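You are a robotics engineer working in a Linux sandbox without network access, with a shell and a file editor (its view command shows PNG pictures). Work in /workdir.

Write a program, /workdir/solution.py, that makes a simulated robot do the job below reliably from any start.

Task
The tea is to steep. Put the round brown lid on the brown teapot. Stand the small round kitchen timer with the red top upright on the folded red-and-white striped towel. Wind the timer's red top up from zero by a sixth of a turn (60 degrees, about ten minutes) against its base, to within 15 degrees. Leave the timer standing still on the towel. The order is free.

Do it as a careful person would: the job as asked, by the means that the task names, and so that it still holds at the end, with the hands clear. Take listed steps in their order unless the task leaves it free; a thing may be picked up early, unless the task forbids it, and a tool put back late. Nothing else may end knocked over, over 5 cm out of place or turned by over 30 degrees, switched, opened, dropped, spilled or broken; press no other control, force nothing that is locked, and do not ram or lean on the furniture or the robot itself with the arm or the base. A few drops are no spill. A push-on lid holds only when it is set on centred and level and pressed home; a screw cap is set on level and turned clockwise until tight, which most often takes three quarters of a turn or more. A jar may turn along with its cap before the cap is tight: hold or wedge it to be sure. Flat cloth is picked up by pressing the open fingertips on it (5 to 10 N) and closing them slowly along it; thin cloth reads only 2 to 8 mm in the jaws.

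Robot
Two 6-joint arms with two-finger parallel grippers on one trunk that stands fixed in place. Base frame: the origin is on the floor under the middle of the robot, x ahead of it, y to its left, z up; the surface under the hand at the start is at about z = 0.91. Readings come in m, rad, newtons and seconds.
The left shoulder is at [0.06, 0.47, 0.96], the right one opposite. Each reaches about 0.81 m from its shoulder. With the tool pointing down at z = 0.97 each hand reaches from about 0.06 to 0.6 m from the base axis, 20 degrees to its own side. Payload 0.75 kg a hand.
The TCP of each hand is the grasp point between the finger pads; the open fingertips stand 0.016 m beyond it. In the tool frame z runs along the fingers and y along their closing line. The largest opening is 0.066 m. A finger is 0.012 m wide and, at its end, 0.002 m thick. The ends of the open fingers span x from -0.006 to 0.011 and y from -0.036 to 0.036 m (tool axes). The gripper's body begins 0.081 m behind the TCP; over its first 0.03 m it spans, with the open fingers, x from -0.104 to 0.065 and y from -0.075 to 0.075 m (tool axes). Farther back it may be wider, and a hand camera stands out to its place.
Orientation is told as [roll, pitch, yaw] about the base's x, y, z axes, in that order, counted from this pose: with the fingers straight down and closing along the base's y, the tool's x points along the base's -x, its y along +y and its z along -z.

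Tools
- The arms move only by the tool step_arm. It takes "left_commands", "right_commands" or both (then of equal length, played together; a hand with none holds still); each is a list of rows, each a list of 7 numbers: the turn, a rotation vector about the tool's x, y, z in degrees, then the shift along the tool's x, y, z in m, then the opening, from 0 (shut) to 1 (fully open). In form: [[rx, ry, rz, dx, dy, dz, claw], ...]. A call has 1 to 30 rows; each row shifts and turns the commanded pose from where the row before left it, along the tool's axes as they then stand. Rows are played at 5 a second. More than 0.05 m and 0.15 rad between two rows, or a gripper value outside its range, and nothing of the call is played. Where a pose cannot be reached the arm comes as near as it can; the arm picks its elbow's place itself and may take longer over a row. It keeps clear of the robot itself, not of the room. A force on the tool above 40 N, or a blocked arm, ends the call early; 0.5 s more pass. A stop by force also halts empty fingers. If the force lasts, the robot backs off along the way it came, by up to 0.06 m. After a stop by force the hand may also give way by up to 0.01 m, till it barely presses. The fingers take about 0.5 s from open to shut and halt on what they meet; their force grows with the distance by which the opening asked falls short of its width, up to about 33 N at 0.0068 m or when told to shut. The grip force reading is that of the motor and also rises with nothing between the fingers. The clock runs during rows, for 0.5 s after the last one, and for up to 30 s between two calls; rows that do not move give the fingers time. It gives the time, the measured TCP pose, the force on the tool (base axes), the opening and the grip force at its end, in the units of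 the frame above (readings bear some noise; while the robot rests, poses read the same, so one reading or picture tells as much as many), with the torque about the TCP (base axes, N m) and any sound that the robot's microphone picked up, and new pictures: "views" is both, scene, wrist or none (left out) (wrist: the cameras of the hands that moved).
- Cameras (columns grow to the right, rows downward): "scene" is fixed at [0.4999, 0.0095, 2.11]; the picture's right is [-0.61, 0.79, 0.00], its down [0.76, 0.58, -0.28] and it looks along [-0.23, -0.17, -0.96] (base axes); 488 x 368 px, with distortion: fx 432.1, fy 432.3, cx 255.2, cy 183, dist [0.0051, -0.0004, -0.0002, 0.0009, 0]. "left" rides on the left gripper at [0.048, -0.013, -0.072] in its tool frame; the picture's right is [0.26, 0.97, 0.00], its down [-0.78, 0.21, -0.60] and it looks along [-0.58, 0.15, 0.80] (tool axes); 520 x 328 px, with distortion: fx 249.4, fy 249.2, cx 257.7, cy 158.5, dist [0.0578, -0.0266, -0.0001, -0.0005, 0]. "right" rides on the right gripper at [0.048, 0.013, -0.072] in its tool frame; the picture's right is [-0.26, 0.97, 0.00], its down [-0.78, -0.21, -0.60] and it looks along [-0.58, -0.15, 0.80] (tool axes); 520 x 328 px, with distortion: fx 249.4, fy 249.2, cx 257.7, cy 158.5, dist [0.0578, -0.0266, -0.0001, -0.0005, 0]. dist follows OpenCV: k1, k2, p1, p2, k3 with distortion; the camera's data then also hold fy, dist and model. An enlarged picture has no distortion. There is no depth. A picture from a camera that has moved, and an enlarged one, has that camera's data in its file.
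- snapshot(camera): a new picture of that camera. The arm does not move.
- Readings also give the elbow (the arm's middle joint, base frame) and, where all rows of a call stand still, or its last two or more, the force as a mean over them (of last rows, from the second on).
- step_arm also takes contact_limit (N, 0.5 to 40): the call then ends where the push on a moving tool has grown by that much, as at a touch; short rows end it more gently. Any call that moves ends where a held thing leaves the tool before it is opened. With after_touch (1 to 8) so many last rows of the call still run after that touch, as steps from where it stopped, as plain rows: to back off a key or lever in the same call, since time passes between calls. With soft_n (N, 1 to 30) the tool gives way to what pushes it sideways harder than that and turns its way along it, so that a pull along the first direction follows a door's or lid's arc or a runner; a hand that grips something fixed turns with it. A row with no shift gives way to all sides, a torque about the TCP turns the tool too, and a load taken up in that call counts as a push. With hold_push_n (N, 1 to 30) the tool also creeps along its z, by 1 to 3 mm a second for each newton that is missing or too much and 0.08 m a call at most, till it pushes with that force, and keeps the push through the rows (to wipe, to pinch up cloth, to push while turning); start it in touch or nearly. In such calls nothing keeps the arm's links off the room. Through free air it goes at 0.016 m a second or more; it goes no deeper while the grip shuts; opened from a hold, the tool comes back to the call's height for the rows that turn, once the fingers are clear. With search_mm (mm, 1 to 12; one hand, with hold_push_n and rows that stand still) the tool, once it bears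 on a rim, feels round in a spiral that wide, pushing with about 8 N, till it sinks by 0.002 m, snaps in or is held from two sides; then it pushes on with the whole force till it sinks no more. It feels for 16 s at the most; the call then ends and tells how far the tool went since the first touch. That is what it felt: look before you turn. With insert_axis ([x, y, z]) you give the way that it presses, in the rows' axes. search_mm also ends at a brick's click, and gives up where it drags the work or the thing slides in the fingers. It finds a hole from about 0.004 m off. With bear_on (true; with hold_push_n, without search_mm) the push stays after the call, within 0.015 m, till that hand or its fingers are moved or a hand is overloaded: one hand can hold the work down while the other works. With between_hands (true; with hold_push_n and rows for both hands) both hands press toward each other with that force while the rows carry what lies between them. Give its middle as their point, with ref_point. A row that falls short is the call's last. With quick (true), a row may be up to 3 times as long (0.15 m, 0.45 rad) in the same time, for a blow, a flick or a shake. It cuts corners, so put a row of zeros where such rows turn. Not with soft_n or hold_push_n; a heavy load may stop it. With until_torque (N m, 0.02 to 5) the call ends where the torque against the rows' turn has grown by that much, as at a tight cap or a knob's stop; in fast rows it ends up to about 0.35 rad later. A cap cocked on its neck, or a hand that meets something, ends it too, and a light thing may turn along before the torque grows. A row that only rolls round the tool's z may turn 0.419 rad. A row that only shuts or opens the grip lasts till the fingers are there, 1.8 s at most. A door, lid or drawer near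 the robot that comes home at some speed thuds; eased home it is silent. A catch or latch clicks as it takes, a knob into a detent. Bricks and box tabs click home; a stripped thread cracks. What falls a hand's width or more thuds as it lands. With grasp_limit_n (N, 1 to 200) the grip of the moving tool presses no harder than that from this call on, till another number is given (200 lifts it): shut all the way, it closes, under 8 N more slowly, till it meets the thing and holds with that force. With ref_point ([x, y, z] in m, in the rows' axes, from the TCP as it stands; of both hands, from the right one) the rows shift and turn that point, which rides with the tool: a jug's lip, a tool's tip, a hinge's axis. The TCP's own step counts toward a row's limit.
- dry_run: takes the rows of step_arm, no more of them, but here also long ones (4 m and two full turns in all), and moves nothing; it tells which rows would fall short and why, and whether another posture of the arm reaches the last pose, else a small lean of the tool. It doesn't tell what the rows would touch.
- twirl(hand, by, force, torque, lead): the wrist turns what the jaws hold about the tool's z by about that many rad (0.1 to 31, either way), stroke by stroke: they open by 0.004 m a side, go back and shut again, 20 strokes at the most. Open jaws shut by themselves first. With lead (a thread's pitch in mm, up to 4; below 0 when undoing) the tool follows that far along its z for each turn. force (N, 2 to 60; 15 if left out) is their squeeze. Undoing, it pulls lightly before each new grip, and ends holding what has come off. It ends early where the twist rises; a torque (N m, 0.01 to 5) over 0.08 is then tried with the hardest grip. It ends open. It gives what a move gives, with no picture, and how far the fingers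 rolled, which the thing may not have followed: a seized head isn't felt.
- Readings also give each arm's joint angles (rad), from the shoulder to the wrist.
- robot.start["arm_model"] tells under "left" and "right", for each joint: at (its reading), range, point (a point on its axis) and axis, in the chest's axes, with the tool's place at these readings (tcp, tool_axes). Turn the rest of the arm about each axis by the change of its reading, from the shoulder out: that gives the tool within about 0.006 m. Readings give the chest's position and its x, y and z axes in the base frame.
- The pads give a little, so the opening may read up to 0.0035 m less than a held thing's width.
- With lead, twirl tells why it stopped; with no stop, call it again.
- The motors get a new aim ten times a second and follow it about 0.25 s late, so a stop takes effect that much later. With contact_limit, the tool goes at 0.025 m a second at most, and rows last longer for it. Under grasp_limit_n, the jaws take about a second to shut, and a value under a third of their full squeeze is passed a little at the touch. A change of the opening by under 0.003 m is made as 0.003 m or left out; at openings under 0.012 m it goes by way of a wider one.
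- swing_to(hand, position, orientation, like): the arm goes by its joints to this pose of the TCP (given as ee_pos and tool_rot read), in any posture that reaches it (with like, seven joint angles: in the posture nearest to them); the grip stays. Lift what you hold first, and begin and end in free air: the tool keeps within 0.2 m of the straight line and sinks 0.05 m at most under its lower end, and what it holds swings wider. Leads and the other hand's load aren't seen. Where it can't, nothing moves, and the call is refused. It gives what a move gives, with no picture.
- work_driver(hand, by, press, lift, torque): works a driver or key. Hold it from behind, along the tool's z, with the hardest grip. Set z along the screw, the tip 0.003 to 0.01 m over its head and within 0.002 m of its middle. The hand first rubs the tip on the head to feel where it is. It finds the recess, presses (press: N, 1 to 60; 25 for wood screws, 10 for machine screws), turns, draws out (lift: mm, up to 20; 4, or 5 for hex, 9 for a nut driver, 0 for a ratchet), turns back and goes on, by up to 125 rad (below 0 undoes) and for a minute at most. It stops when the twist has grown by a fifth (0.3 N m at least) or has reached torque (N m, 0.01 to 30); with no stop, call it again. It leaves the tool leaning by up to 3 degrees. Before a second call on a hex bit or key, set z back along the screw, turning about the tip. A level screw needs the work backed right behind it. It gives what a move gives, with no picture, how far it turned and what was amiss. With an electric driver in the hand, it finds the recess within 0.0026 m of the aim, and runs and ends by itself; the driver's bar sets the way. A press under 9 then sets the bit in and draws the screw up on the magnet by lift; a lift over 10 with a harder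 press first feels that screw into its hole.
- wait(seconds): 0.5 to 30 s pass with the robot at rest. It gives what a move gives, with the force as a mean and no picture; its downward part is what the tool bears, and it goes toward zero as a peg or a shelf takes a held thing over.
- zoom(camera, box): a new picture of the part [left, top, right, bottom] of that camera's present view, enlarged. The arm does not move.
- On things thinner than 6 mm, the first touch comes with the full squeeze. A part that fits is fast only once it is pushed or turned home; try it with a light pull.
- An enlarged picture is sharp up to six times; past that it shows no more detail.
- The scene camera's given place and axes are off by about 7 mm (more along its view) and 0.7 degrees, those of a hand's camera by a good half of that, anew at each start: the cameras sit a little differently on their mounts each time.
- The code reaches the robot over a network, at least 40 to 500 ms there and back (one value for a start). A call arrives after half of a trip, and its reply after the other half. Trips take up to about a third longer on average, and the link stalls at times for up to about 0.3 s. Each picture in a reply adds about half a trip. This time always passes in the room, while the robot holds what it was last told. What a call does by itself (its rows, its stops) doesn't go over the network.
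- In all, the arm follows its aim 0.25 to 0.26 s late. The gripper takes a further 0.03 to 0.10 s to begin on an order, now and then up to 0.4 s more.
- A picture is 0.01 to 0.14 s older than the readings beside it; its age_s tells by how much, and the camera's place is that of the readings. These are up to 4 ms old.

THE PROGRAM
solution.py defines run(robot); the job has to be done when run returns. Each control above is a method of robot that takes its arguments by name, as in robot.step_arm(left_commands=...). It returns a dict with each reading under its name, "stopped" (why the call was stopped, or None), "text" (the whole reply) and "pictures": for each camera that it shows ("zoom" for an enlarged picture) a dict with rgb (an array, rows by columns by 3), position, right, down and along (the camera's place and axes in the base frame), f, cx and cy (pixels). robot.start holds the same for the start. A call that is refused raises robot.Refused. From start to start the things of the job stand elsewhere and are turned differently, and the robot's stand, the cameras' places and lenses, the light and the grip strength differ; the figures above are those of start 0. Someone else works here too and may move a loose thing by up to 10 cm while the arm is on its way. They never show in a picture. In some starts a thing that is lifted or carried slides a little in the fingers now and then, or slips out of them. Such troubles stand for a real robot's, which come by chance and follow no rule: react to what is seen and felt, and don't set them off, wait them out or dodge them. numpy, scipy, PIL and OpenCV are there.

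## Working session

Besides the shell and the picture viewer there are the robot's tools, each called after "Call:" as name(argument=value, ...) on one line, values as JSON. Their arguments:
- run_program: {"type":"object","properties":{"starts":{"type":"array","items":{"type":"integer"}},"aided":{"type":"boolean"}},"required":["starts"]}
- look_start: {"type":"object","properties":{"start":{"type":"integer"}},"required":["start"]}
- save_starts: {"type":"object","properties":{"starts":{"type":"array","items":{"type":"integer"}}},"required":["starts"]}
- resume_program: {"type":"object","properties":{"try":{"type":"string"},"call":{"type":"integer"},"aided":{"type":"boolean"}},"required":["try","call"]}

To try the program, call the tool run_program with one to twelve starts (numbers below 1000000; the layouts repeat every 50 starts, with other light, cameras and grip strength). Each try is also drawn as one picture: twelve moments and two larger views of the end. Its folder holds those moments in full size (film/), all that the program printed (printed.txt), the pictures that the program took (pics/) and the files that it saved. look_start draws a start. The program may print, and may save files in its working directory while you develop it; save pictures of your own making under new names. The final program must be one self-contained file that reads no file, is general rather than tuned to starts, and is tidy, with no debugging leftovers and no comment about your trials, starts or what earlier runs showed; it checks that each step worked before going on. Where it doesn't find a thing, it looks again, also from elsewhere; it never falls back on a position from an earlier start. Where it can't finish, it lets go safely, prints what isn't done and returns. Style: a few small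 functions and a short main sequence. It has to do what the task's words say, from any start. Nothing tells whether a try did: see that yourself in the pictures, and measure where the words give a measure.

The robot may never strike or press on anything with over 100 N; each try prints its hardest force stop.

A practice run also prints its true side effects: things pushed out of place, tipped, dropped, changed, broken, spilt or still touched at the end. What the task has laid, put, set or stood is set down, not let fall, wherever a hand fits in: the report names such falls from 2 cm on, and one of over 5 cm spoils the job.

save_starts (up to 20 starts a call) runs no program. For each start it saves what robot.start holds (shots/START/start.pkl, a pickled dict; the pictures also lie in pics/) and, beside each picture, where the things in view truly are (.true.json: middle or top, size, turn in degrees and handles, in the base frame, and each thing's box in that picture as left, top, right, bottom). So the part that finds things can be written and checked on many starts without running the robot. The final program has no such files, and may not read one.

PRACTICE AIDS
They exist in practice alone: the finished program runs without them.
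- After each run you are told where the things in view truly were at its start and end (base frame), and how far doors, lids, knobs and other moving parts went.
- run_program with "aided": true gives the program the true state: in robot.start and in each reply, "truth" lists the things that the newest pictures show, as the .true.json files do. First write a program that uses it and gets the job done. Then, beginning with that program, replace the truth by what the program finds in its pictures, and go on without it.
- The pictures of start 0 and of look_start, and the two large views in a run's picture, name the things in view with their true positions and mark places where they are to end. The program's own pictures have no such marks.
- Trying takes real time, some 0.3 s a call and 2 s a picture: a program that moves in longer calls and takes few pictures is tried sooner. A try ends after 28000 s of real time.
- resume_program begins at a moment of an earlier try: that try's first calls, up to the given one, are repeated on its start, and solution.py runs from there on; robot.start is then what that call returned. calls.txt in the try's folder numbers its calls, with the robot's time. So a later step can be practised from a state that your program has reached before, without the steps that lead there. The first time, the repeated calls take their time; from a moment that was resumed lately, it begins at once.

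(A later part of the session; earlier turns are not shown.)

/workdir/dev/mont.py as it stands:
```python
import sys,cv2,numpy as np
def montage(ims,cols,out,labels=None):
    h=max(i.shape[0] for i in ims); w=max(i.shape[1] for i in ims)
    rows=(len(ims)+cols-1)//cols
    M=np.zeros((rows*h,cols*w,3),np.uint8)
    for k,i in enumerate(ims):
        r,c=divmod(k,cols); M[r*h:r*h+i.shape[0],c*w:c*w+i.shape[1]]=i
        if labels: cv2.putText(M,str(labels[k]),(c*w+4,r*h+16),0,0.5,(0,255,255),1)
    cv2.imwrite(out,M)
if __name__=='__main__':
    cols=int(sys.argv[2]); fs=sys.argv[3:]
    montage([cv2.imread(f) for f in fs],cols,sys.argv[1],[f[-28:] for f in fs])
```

```bash
cd /workdir; for d in runs/012_*; do echo == $d; cat $d/out.txt|cut -c1-230; done
```

```text
== runs/012_start22
  3   4.4 [ 0.4266 -0.1584  0.91  ] [ 0.6682 -0.0631  0.91  ]
  4   7.9   go r [0.361 -0.214 1.080 0.100 0.000 0.000] miss [-2.0 2.5 -0.6] [-0.2 0.2 -0.2] lag [-1 7 -22 -0 -7 -4] q [0.71 0.05 1.45 0.00 1.55 0.00] F [-10 -10 -7] gap 0.066
  5   8.8 sight r lid [0.98] raw [ 0.4209 -0.1579  0.9097] -> [ 0.4273 -0.1714  0.91  ] [ 0.  -0.1] offs [-0.  -0.1 -0.1 -2.2  0.7 -0.2] teapot lid:[0.424, -0.157, 0.93] yaw-9.0 tilt0
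  6  10.8   go r [0.362 -0.215 1.001 0.500 0.300 0.000] miss [-0.3 -0.2 2.2] [0.1 0.2 0.0] lag [-3 -34 12 2 -19 4] q [0.70 -0.15 2.02 0.04 0.77 0.30] F [12 10 2] gap 0.066
  7  11.6 sight r lid [0.94] raw [ 0.4257 -0.1676  0.909 ] -> [ 0.4262 -0.1643  0.9099] [ 0.3 -0.1] offs [ 0.  -0.1  0.  -2.   0.1 -3.8] teapot lid:[0.424, -0.157, 0.93] yaw-9.0 tilt0
  8  14.4   go r [0.591 -0.114 1.096 0.680 0.000 0.000] miss [-2.2 1.6 -7.5] [-0.1 0.8 -0.0] lag [-7 14 -56 3 22 -5] q [0.59 0.62 0.69 0.04 1.16 0.07] F [-21 -14 -11] gap 0.066
  9  15.3 sight r teapot [0.95] raw [ 0.6683 -0.0704  0.9094] -> [ 0.6697 -0.069   0.9099] [0.4 0.4] offs [-0.  -0.1  0.2 -2.  -0.2 -3.7] teapot:[0.667, -0.056, 0.969] yaw-92.0 tilt0
  9  15.3 lean 1.04
 10  16.7   go r [0.624 -0.099 1.089 0.830 0.000 0.000] miss [-0.3 1.6 -4.8] [0.1 0.8 0.2] lag [-7 -5 -11 7 -17 -5] q [0.58 0.70 0.64 0.03 0.99 0.07] F [-24 -15 -9] gap 0.066
 11  17.6 sight r teapot [0.95] raw [ 0.6692 -0.0709  0.9112] -> [ 0.671  -0.0693  0.9107] [0.4 0.4] offs [-0.   0.1  0.  -2.1 -0.3 -3.5] teapot:[0.667, -0.056, 0.969] yaw-92.0 tilt0
 12  20.0   go r [0.426 -0.164 1.098 0.400 0.000 0.441] miss [1.8 2.7 -3.5] [-0.3 0.4 0.2] lag [-2 -45 7 -3 6 -10] q [0.62 0.18 1.27 0.24 1.35 -0.47] F [15 11 6] gap 0.066
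 13  21.7   go r [0.398 -0.217 0.962 1.040 0.000 0.441] miss [-3.4 3.7 -1.4] [-0.2 0.7 -0.6] lag [-14 12 -5 17 16 -10] q [0.38 -0.04 2.33 1.68 0.59 -2.02] F [0 2 5] gap 0.066
 14  22.6 sight r lid [0.86] raw [ 0.4274 -0.1632  0.9097] -> [ 0.4273 -0.1636  0.9096] [-0.3 -0.6] offs [ 0.   0.1  0.  -2.  -0.4 -3.5] teapot lid:[0.424, -0.157, 0.93] yaw-9.0 tilt0
 15  24.1   go r [0.425 -0.168 0.991 1.040 0.000 0.441] miss [-2.1 -0.6 -1.6] [0.3 0.2 -0.3] lag [4 7 -25 -8 -1 16] q [0.46 0.05 2.10 1.51 0.57 -1.78] F [-11 -7 -0] gap 0.066
 16  25.4   sink r [0.423 -0.167 0.969 1.040 0.000 0.441] miss [-1.7 2.0 -4.0] [-0.3 0.8 0.2] lag [1 3 -4 -4 5 8] q [0.47 0.09 2.12 1.58 0.57 -1.87] F [1 0 6] gap 0.066
 17  26.3   sink r [0.424 -0.169 0.969 1.040 0.000 0.441] miss [-1.9 -0.4 -3.5] [-0.5 0.4 0.1] lag [-3 2 -6 18 8 -13] q [0.46 0.09 2.12 1.59 0.58 -1.89] F [-5 -1 5] gap 0.066
 18  27.4   sink r [0.428 -0.166 0.963 1.040 0.000 0.441] miss [2.7 -0.7 2.7] [-0.0 -0.2 -0.1] lag [2 -1 1 7 -2 -3] q [0.46 0.12 2.12 1.66 0.57 -1.95] F [2 -1 6] gap 0.066
 19  28.2   sink r [0.425 -0.168 0.959 1.040 0.000 0.441] miss [-0.0 0.1 -1.6] [-0.1 0.1 0.3] lag [-5 -3 -1 2 13 -2] q [0.46 0.12 2.14 1.67 0.57 -1.96] F [2 2 6] gap 0.066
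 20  29.4   sink r [0.423 -0.166 0.952 1.040 0.000 0.441] miss [-0.3 2.9 1.1] [-0.3 -0.0 -0.1] lag [-2 -1 -2 -3 6 6] q [0.47 0.14 2.15 1.71 0.58 -2.02] F [2 -1 5] gap 0.066
 21  30.2   sink r [0.425 -0.169 0.949 1.040 0.000 0.441] miss [-1.1 -1.0 -1.4] [-0.6 0.2 -0.1] lag [0 -3 -2 10 0 -3] q [0.46 0.14 2.15 1.70 0.58 -2.02] F [-6 -1 3] gap 0.066
 22  31.9   grip r [0.425 -0.169 0.949 1.040 0.000 0.441] miss [0.6 -0.6 0.5] [-0.4 0.1 -0.3] lag [0 -3 -2 2 2 7] q [0.46 0.14 2.15 1.71 0.58 -2.03] F [-1 -0 4] gap 0.0185
 23  31.9    TRUE picked teapot lid:[0.425, -0.157, 0.93] yaw-9.0 tilt0 
 25  35.9   go r [0.426 -0.169 1.107 1.040 0.000 0.441] miss [0.2 -2.6 -2.4] [0.4 0.2 -0.0] lag [-0 -37 -19 -2 12 8] q [0.46 -0.09 1.85 1.00 0.71 -1.15] F [2 2 -9] gap 0.0185
 27  39.4   go r [0.663 -0.074 1.107 1.110 0.000 0.000] miss [-0.5 0.8 -10.1] [-0.5 1.1 0.2] lag [6 1 -36 -19 8 14] q [0.58 0.75 0.65 0.05 0.66 0.05] F [-25 -16 -9] gap 0.0185
 27  39.4 held change [-0.0393  0.0073 -0.0213  0.0017 -0.0001 -0.0007] share 0.4875
 28  40.3   hover r [0.663 -0.074 1.107 1.110 0.000 0.000] miss [0.1 0.6 35.8] [-0.4 0.9 0.0] lag [6 -6 -22 -16 5 14] q [0.58 0.76 0.64 0.05 0.66 0.05] F [-27 -19 -10] gap 0.0185
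 29  40.3    TRUE hover teapot lid:[0.664, -0.061, 1.078] yaw-41.0 tilt3 teapot:[0.634, -0.134, 0.969] yaw-93.0 tilt0 
 30  41.9   sink r [0.665 -0.071 1.077 1.115 0.000 0.000] miss [0.9 1.2 -10.0] [0.4 2.6 -0.2] lag [1 -10 -2 -3 -2 2] q [0.58 0.77 0.67 0.02 0.64 0.07] F [-0 -0 4] gap 0.0185
 31  41.9    TRUE low teapot:[0.634, -0.134, 0.969] yaw-93.0 tilt0 
 32  43.0   sink r [0.666 -0.075 1.073 1.097 0.000 0.000] miss [-0.5 -2.3 -2.4] [0.2 2.4 -0.2] lag [-2 -13 1 11 0 -7] q [0.58 0.77 0.67 0.03 0.65 0.06] F [3 3 4] gap 0.0185
 33  43.9   sink r [0.666 -0.074 1.071 1.097 0.000 0.000] miss [-0.1 -2.1 -4.8] [0.1 2.5 -0.2] lag [4 -15 -3 -5 -4 10] q [0.58 0.77 0.67 0.03 0.65 0.06] F [7 3 6] gap 0.0185
 34  44.8   sink r [0.665 -0.073 1.071 1.097 0.000 0.000] miss [0.1 -0.0 -4.9] [0.7 2.4 0.2] lag [3 -15 -4 2 -8 -0] q [0.58 0.77 0.68 0.01 0.64 0.09] F [3 2 5] gap 0.0185
 35  44.8    TRUE low teapot:[0.634, -0.134, 0.969] yaw-93.0 tilt0 
 36  46.4   sink r [0.666 -0.070 1.061 1.077 0.000 0.000] miss [2.7 2.5 6.2] [-0.1 0.7 0.4] lag [-4 -15 4 2 3 -5] q [0.58 0.77 0.71 0.04 0.59 0.06] F [18 13 12] gap 0.0185
 38  47.2    TRUE pressed teapot:[0.634, -0.134, 0.969] yaw-93.0 tilt0 
 40  50.9   go r [0.636 -0.089 1.110 1.077 0.000 0.000] miss [1.6 3.2 -14.9] [-0.3 1.6 -0.3] lag [-0 -53 2 2 -2 1] q [0.59 0.61 0.89 0.04 0.60 0.06] F [24 17 4] gap 0.066
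 41  50.9    TRUE set teapot lid:[0.803, 0.021, 0.932] yaw-79.0 tilt138 teapot:[0.634, -0.134, 0.969] yaw-93.0 tilt0 
 43  53.6   go r [0.592 -0.121 1.115 0.710 0.000 0.000] miss [1.3 -2.2 -4.7] [0.0 0.5 0.2] lag [0 -8 -11 1 3 -2] q [0.58 0.62 0.63 0.04 1.19 0.06] F [-24 -14 -13] gap 0.066
 45  55.8   go r [0.600 -0.116 1.105 0.900 0.000 0.000] miss [1.4 -0.6 -11.8] [0.0 1.3 0.4] lag [-3 -50 1 2 -10 -2] q [0.58 0.49 0.99 0.04 0.78 0.07] F [23 17 7] gap 0.066
 47  57.7   go r [0.600 -0.116 1.130 0.900 0.000 0.000] miss [-0.6 1.4 -5.6] [-0.0 0.6 0.1] lag [1 2 -28 -0 8 -8] q [0.58 0.50 0.89 0.03 0.87 0.07] F [-20 -15 -10] gap 0.066
 49  59.7    TRUE end teapot lid:[0.803, 0.021, 0.932] yaw-79.0 tilt138 teapot:[0.634, -0.134, 0.969] yaw-93.0 tilt0 
== runs/012_start38
  3   4.1 [ 0.4209 -0.2247  0.91  ] [ 0.6626 -0.1491  0.91  ]
  4   7.3   go r [0.349 -0.273 1.080 0.100 0.000 0.000] miss [-1.2 2.2 -2.1] [-0.1 0.2 -0.3] lag [-1 4 -24 1 -3 -4] q [0.60 -0.10 1.63 0.00 1.52 0.00] F [-11 -9 -8] gap 0.066
  5   8.1 sight r lid [1.] raw [ 0.4178 -0.2132  0.9072] -> [ 0.4289 -0.2206  0.91  ] [ 0.1 -0.1] offs [ 0.  -0.1 -0.1 -1.9 -0.7 -0.2] teapot lid:[0.428, -0.214, 0.93] yaw-140.0 tilt0
  6   9.9   go r [0.360 -0.258 1.001 0.500 0.300 0.000] miss [-0.7 2.6 1.7] [-0.3 -0.0 0.2] lag [-2 -30 4 -0 -9 -3] q [0.62 -0.25 2.12 0.04 0.78 0.31] F [13 8 3] gap 0.066
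  7  10.8 sight r lid [0.96] raw [ 0.4326 -0.2213  0.9088] -> [ 0.4356 -0.2211  0.9095] [0.  0.1] offs [-0.   0.1 -0.1 -2.2 -1.3  1.7] teapot lid:[0.428, -0.214, 0.93] yaw-140.0 tilt0
  8  13.5   go r [0.590 -0.188 1.108 0.540 0.000 0.000] miss [-1.0 0.3 -6.3] [-0.1 0.7 0.2] lag [-4 6 -39 1 13 -7] q [0.49 0.58 0.66 0.04 1.40 -0.03] F [-25 -14 -15] gap 0.066
  9  14.3 sight r teapot [0.95] raw [ 0.6755 -0.1528  0.9098] -> [ 0.6777 -0.1501  0.91  ] [0.5 0.7] offs [ 0.   0.1 -0.  -2.1 -1.6  2. ] teapot:[0.67, -0.144, 0.969] yaw90.0 tilt0
  9  14.3 lean 0.86
 10  15.9   go r [0.630 -0.175 1.091 0.800 0.000 0.000] miss [0.4 -0.5 -11.1] [-0.1 1.1 0.1] lag [-2 -45 -7 -0 -4 -1] q [0.48 0.53 0.93 0.04 0.93 -0.04] F [28 15 8] gap 0.066
 11  16.8 sight r teapot [0.92] raw [ 0.677  -0.1506  0.9093] -> [ 0.6785 -0.1503  0.9096] [0.4 0.1] offs [ 0.   0.   0.1 -2.2 -1.8  2. ] teapot:[0.67, -0.144, 0.969] yaw90.0 tilt0
 12  19.1   go r [0.436 -0.221 1.098 0.400 0.000 0.279] miss [0.8 0.6 -3.3] [0.0 0.4 0.0] lag [1 -40 1 1 9 -6] q [0.53 0.07 1.43 0.17 1.31 -0.38] F [17 9 7] gap 0.066
 13  20.8   go r [0.398 -0.262 0.972 0.860 0.000 0.279] miss [-1.0 0.4 2.7] [0.0 0.2 -1.0] lag [-6 -26 7 38 -10 -24] q [0.39 -0.20 2.33 1.08 0.41 -1.36] F [14 6 -1] gap 0.066
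 14  21.6 sight r lid [0.95] raw [ 0.4361 -0.2198  0.9093] -> [ 0.4363 -0.2201  0.9095] [-0.2 -0.7] offs [ 0.   0.1  0.  -2.1 -1.8  1.8] teapot lid:[0.428, -0.214, 0.93] yaw-140.0 tilt0
 15  22.9   go r [0.434 -0.223 0.991 0.860 0.000 0.279] miss [-1.2 2.0 -1.2] [-0.3 0.2 0.0] lag [1 3 -19 -7 3 5] q [0.45 -0.06 2.13 0.93 0.44 -1.16] F [-13 -6 -3] gap 0.066
 16  24.2   sink r [0.434 -0.223 0.971 0.860 0.000 0.279] miss [-0.0 -0.2 -2.1] [0.1 0.8 -0.1] lag [3 -2 1 -16 -5 22] q [0.45 -0.03 2.15 1.01 0.40 -1.26] F [2 0 6] gap 0.066
 17  25.3   sink r [0.434 -0.222 0.962 0.860 0.000 0.279] miss [0.2 0.1 0.8] [0.4 0.8 0.2] lag [1 -0 1 -10 -1 12] q [0.45 -0.01 2.16 1.07 0.38 -1.32] F [3 -1 7] gap 0.066
 18  26.4   sink r [0.434 -0.222 0.951 0.860 0.000 0.279] miss [-0.3 0.7 -0.2] [-0.0 1.2 0.3] lag [-4 -1 3 1 -7 -1] q [0.45 0.01 2.17 1.14 0.37 -1.39] F [2 1 5] gap 0.066
 19  27.8   grip r [0.434 -0.222 0.951 0.860 0.000 0.279] miss [0.2 -1.2 -1.2] [0.3 1.2 0.5] lag [-4 -3 0 -10 2 7] q [0.45 0.02 2.18 1.15 0.36 -1.40] F [0 2 6] gap 0.0184
 20  27.8    TRUE picked teapot lid:[0.429, -0.214, 0.93] yaw-141.0 tilt0 
 22  31.7   go r [0.434 -0.224 1.106 0.860 0.000 0.279] miss [-2.2 -1.6 -3.8] [0.3 0.4 0.0] lag [-2 -31 -29 1 11 4] q [0.44 -0.18 1.86 0.52 0.74 -0.69] F [1 0 -12] gap 0.0184
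 24  35.2   go r [0.671 -0.155 1.106 0.930 0.000 0.000] miss [-0.2 1.0 -8.3] [0.0 1.2 -0.0] lag [2 -7 -16 -1 -6 1] q [0.48 0.69 0.65 0.04 0.92 -0.03] F [-29 -17 -13] gap 0.0184
 24  35.2 held change [ 0.0149  0.0292 -0.0013  0.0011  0.0014 -0.0006] share 0.3875
 25  36.0   hover r [0.671 -0.155 1.106 0.930 0.000 0.000] miss [-0.3 2.0 36.6] [0.0 1.2 -0.2] lag [0 -12 -7 1 -9 1] q [0.48 0.70 0.64 0.03 0.93 -0.03] F [-31 -17 -14] gap 0.0184
 26  36.0    TRUE hover teapot lid:[0.666, -0.141, 1.077] yaw-162.0 tilt4 teapot:[0.67, -0.144, 0.969] yaw90.0 tilt0 lid-mouth [-4.  1. 36.] tilt 4
 27  37.4   sink r [0.673 -0.153 1.083 0.885 0.000 0.000] miss [0.8 1.0 -3.7] [0.1 -0.1 -0.0] lag [-6 -10 -2 5 1 -4] q [0.48 0.71 0.65 0.04 0.93 -0.03] F [-4 -2 3] gap 0.0184
 28  37.4    TRUE low teapot:[0.67, -0.144, 0.969] yaw90.0 tilt0 lid-mouth [-3.1  0.5 22. ] tilt 3
 29  38.7   sink r [0.674 -0.154 1.071 0.867 0.000 0.000] miss [0.2 -0.9 -3.3] [-0.2 0.3 -0.0] lag [-3 -15 -1 -1 -1 0] q [0.47 0.73 0.65 0.04 0.93 -0.04] F [-16 -8 -5] gap 0.0184
 30  38.7    TRUE low teapot:[0.67, -0.144, 0.969] yaw90.0 tilt0 lid-mouth [-3.2 -1.7 10. ] tilt 2
 31  40.1   sink r [0.675 -0.154 1.059 0.847 0.000 0.000] miss [0.7 -0.8 5.3] [0.1 -0.4 -0.2] lag [2 -9 0 2 -1 4] q [0.48 0.73 0.69 0.03 0.90 -0.03] F [9 4 11] gap 0.0184
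 33  41.0    TRUE pressed teapot:[0.67, -0.144, 0.969] yaw90.0 tilt0 lid-mouth [-2.7 -0.8 -2. ] tilt 0
 35  45.2   go r [0.648 -0.167 1.115 0.847 0.000 0.000] miss [2.2 2.1 -10.9] [-0.2 1.4 0.0] lag [1 -58 -0 2 -10 -5] q [0.48 0.64 0.68 0.04 1.03 -0.03] F [-3 -0 -10] gap 0.066
 36  45.2    TRUE set teapot lid:[0.668, -0.142, 1.039] yaw-162.0 tilt0 teapot:[0.67, -0.144, 0.969] yaw90.0 tilt0 lid-mouth [-2.7 -0.8 -2. ] tilt 0
 38  47.4   go r [0.600 -0.191 1.122 0.620 0.000 0.000] miss [3.0 -0.3 -7.8] [-0.0 0.6 0.3] lag [5 -52 -9 2 6 -1] q [0.48 0.57 0.66 0.04 1.33 -0.03] F [-2 -2 -10] gap 0.066
 40  49.6   go r [0.603 -0.189 1.104 0.900 0.000 0.000] miss [1.5 -1.4 -6.7] [-0.1 1.0 0.3] lag [-0 -49 12 -4 -18 0] q [0.47 0.35 1.21 0.04 0.73 -0.04] F [22 12 7] gap 0.066
 42  51.4   go r [0.603 -0.189 1.130 0.900 0.000 0.000] miss [-0.0 -0.5 -5.5] [0.0 0.7 0.1] lag [5 -40 -20 -3 3 1] q [0.48 0.35 1.13 0.04 0.81 -0.03] F [-2 -2 -10] gap 0.066
 44  53.5    TRUE end teapot lid:[0.668, -0.142, 1.039] yaw-162.0 tilt0 teapot:[0.67, -0.144, 0.969] yaw90.0 tilt0 lid-mouth [-2.7 -0.8 -2. ] tilt 0
== runs/012_start5
  3   4.5 [ 0.375  -0.2987  0.91  ] [ 0.6109 -0.1879  0.91  ]
  4   7.2   go r [0.299 -0.340 1.080 0.100 0.000 0.000] miss [0.2 -0.6 -1.5] [-0.1 0.2 0.4] lag [8 -0 1 1 -4 -0] q [0.49 -0.35 1.87 0.00 1.52 0.00] F [1 -0 7] gap 0.0661
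  5   8.2 sight r lid [1.] raw [ 0.3837 -0.3062  0.9091] -> [ 0.3769 -0.3009  0.9099] [-0.1  0. ] offs [ 0.  -0.2 -0.2  1.2  0.7  0.1] teapot lid:[0.384, -0.305, 0.93] yaw80.0 tilt0
  6  10.2   go r [0.305 -0.332 1.001 0.500 0.300 0.000] miss [-1.3 1.9 5.0] [-0.3 -0.5 0.2] lag [-4 -20 8 4 -15 -7] q [0.52 -0.56 2.36 -0.02 0.83 0.31] F [11 5 4] gap 0.0661
  7  11.2 sight r lid [0.95] raw [ 0.3802 -0.3027  0.9095] -> [ 0.3828 -0.3031  0.9099] [-0.1  0.1] offs [-0.   0.1 -0.3  1.   0.2  2.4] teapot lid:[0.384, -0.305, 0.93] yaw80.0 tilt0
  8  14.2   go r [0.548 -0.220 1.119 0.400 0.000 0.000] miss [-0.1 0.8 -6.1] [-0.2 0.6 0.1] lag [-4 2 -34 -1 15 -5] q [0.47 0.47 0.78 -0.01 1.51 -0.04] F [-21 -10 -14] gap 0.0661
  9  15.1 sight r teapot [0.86] raw [ 0.6162 -0.1888  0.9099] -> [ 0.6163 -0.1881  0.91  ] [0.  0.2] offs [-0.   0.1 -0.2  1.1  0.2  2.6] teapot:[0.62, -0.194, 0.969] yaw90.0 tilt0
  9  15.1 lean 0.54
 10  16.5   go r [0.577 -0.208 1.104 0.540 0.000 0.000] miss [0.3 0.1 -5.5] [0.0 1.1 0.3] lag [-4 -50 16 3 -23 -3] q [0.47 0.47 0.86 -0.02 1.29 -0.04] F [25 14 11] gap 0.0661
 11  17.4 sight r teapot [0.86] raw [ 0.6162 -0.1872  0.9085] -> [ 0.6162 -0.1874  0.9092] [ 0.1 -0. ] offs [-0.  -0.1 -0.1  1.1  0.2  2.4] teapot:[0.62, -0.194, 0.969] yaw90.0 tilt0
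 12  20.1   go r [0.383 -0.303 1.098 0.400 0.000 0.000] miss [-2.4 0.9 2.3] [-0.1 -0.4 -0.3] lag [3 -23 -1 1 6 1] q [0.48 -0.25 1.76 -0.02 1.22 -0.05] F [12 6 5] gap 0.0661
 13  21.6   go r [0.344 -0.323 0.989 0.540 0.000 0.000] miss [-1.6 -1.2 5.5] [-0.0 -0.3 0.3] lag [2 -19 9 -2 -21 1] q [0.47 -0.43 2.32 -0.01 0.71 -0.05] F [10 7 3] gap 0.0661
 14  22.6 sight r lid [0.69] raw [ 0.3826 -0.3033  0.9098] -> [ 0.3825 -0.3035  0.9098] [-0.1 -0.3] offs [-0.  -0.1 -0.2  1.1  0.2  2.3] teapot lid:[0.384, -0.305, 0.93] yaw80.0 tilt0
 15  24.0   go r [0.382 -0.304 0.992 0.540 0.000 0.000] miss [-0.9 -0.7 0.0] [-0.2 0.1 0.2] lag [1 4 -16 -6 -9 10] q [0.47 -0.27 2.19 -0.01 0.69 -0.05] F [-10 -4 -3] gap 0.0661
 16  25.4   sink r [0.381 -0.304 0.973 0.540 0.000 0.000] miss [-0.7 0.2 -1.1] [-0.0 0.3 0.5] lag [3 4 2 -3 -9 1] q [0.48 -0.24 2.23 -0.02 0.62 -0.04] F [2 -0 8] gap 0.0661
 17  26.5   sink r [0.382 -0.304 0.962 0.540 0.000 0.000] miss [0.1 0.4 -0.6] [0.2 0.4 -0.2] lag [-0 0 5 6 -13 -10] q [0.48 -0.22 2.25 -0.03 0.58 -0.04] F [3 -1 7] gap 0.0661
 18  27.7   sink r [0.381 -0.304 0.954 0.540 0.000 0.000] miss [-0.2 0.6 1.6] [0.2 -0.2 -0.8] lag [-2 5 4 1 -12 -4] q [0.48 -0.21 2.28 -0.03 0.54 -0.05] F [1 2 7] gap 0.0661
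 19  29.4   grip r [0.381 -0.304 0.954 0.540 0.000 0.000] miss [0.3 -0.5 -1.4] [0.0 -0.1 -0.9] lag [2 1 3 -8 -8 10] q [0.48 -0.21 2.28 -0.02 0.53 -0.06] F [3 2 6] gap 0.0186
 20  29.4    TRUE picked teapot lid:[0.384, -0.305, 0.93] yaw81.0 tilt0 
 22  33.6   go r [0.381 -0.304 1.108 0.540 0.000 0.000] miss [-0.8 -0.6 -2.7] [-0.2 0.5 0.4] lag [1 0 -19 -4 4 3] q [0.47 -0.33 1.85 -0.01 1.08 -0.04] F [-11 -5 -11] gap 0.0186
 24  37.3   go r [0.612 -0.190 1.106 0.620 0.000 0.000] miss [0.1 -0.1 -7.4] [-0.1 1.0 0.3] lag [-3 -5 -21 1 3 -1] q [0.47 0.61 0.66 -0.02 1.27 -0.04] F [-26 -13 -15] gap 0.0186
 24  37.3 held change [-0.003   0.0051  0.0359  0.0011  0.0004  0.0012] share 0.4625
 25  38.2   hover r [0.612 -0.190 1.106 0.620 0.000 0.000] miss [0.5 -0.6 38.1] [-0.0 0.9 0.3] lag [-2 -12 -7 1 -3 -1] q [0.47 0.61 0.65 -0.02 1.28 -0.04] F [-27 -13 -15] gap 0.0186
 26  38.2    TRUE hover teapot lid:[0.619, -0.191, 1.077] yaw79.0 tilt4 teapot:[0.62, -0.194, 0.969] yaw90.0 tilt0 lid-mouth [-1.3 -0.4 36. ] tilt 4
 27  39.9   sink r [0.613 -0.188 1.081 0.586 0.000 0.000] miss [0.2 0.8 -5.2] [0.0 0.6 0.2] lag [3 -10 -4 -3 -2 -7] q [0.47 0.62 0.68 -0.02 1.26 -0.04] F [8 3 8] gap 0.0186
 28  39.9    TRUE low teapot:[0.62, -0.194, 0.969] yaw90.0 tilt0 lid-mouth [-1.8  0.9 17. ] tilt 2
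 29  41.2   sink r [0.614 -0.189 1.075 0.568 0.000 0.000] miss [0.4 -0.2 -0.1] [-0.1 -0.0 -0.5] lag [-3 -8 -7 0 3 1] q [0.47 0.62 0.70 -0.02 1.25 -0.05] F [8 4 8] gap 0.0186
 30  41.2    TRUE low teapot:[0.62, -0.194, 0.969] yaw90.0 tilt0 lid-mouth [-1.3 -0.4 10. ] tilt 2
 31  42.9   sink r [0.615 -0.189 1.061 0.548 0.000 0.000] miss [1.5 -1.1 7.8] [0.1 -0.8 -0.5] lag [3 -1 -1 -0 7 7] q [0.47 0.62 0.75 -0.02 1.21 -0.05] F [21 10 20] gap 0.0186
 33  43.8    TRUE pressed teapot:[0.62, -0.194, 0.969] yaw90.0 tilt0 lid-mouth [-0.9  0.4 -2. ] tilt 0
 35  48.0   go r [0.596 -0.199 1.125 0.588 0.000 0.000] miss [0.3 -1.7 -7.3] [-0.1 1.0 -0.0] lag [0 -44 -18 -2 1 2] q [0.46 0.57 0.64 -0.01 1.36 -0.05] F [-2 -2 -10] gap 0.0661
 36  48.0    TRUE set teapot lid:[0.619, -0.19, 1.039] yaw79.0 tilt0 teapot:[0.62, -0.194, 0.969] yaw90.0 tilt0 lid-mouth [-0.9  0.4 -2. ] tilt 0
 38  50.5   go r [0.546 -0.223 1.131 0.500 0.000 0.000] miss [1.6 1.6 -3.6] [-0.3 0.4 -0.0] lag [3 -45 10 -2 3 -3] q [0.47 0.38 0.91 -0.01 1.37 -0.04] F [21 12 11] gap 0.0661
 40  53.1   go r [0.541 -0.226 1.104 0.900 0.000 0.000] miss [-0.7 -0.5 -2.6] [0.1 0.5 0.5] lag [-3 -36 2 3 -11 -6] q [0.47 0.09 1.58 -0.02 0.58 -0.03] F [16 9 4] gap 0.0661
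 42  55.1   go r [0.541 -0.226 1.130 0.900 0.000 0.000] miss [-2.0 2.5 -5.3] [-0.1 0.7 -0.0] lag [-1 -33 -29 5 6 -8] q [0.47 0.08 1.51 -0.02 0.67 -0.04] F [-0 -1 -9] gap 0.0661
 44  57.5    TRUE end teapot lid:[0.619, -0.19, 1.039] yaw79.0 tilt0 teapot:[0.62, -0.194, 0.969] yaw90.0 tilt0 lid-mouth [-0.9  0.4 -2. ] tilt 0
```

View /workdir/runs/012_start22/film.png

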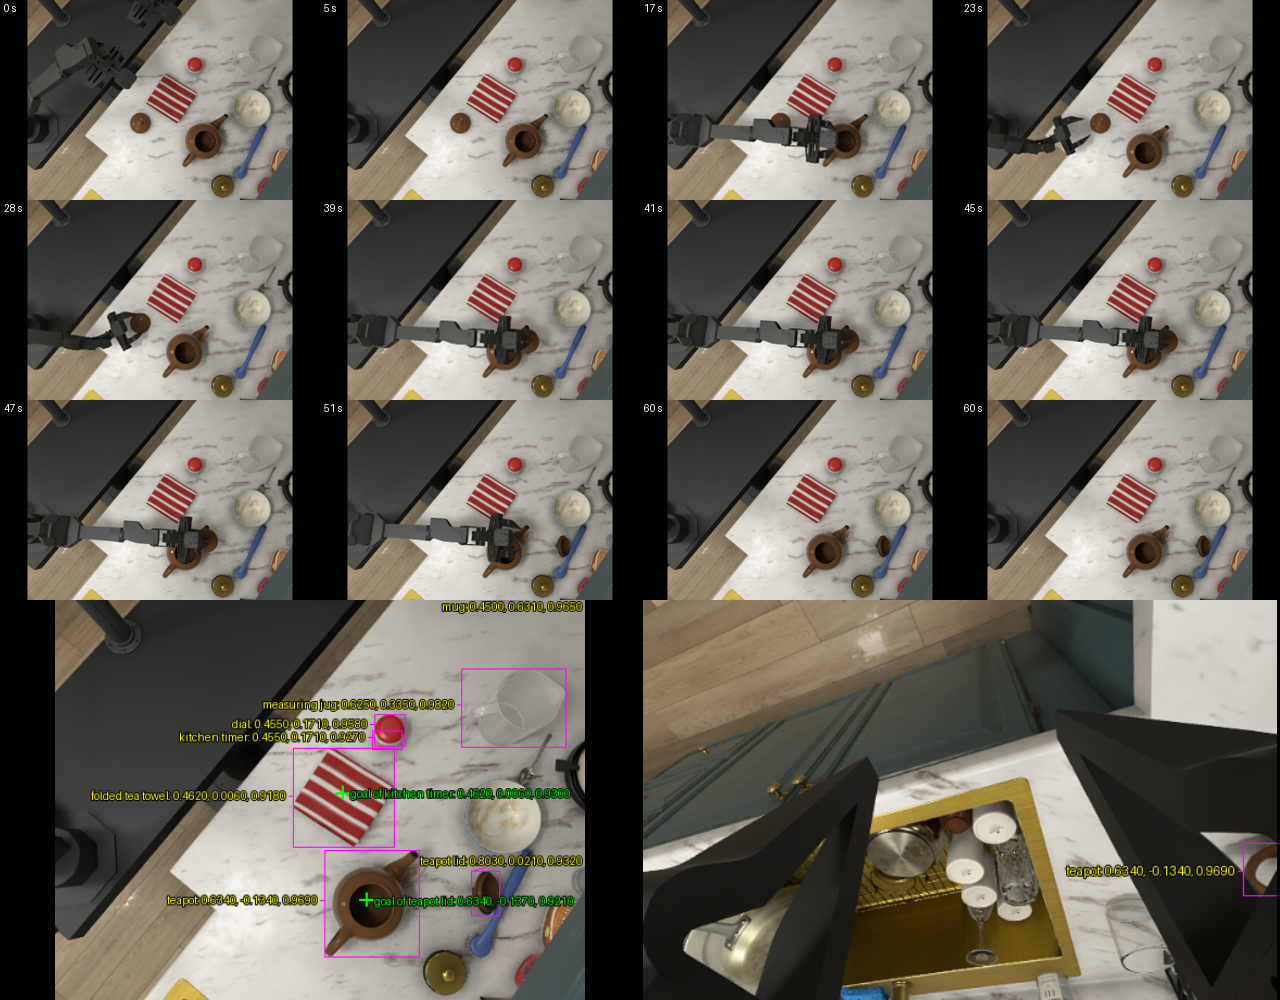

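```bash
cd /workdir; F=""; for s in 5 38 22; do F="$F $(ls runs/012_start$s/pics/*_right.png | tail -7)"; done; python - $F <<'E'
import sys,cv2
sys.path.insert(0,'dev')
from mont import montage
fs=sys.argv[1:]
ims=[cv2.imread(f) for f in fs]
order=[i+7*k for i in range(7) for k in range(3)]
montage([ims[i] for i in order[:12]],3,'dev/m1.png',[fs[i][9:] for i in order[:12]])
montage([ims[i] for i in order[12:]],3,'dev/m2.png',[fs[i][9:] for i in order[12:]])
E
```

```text
(no output)
```

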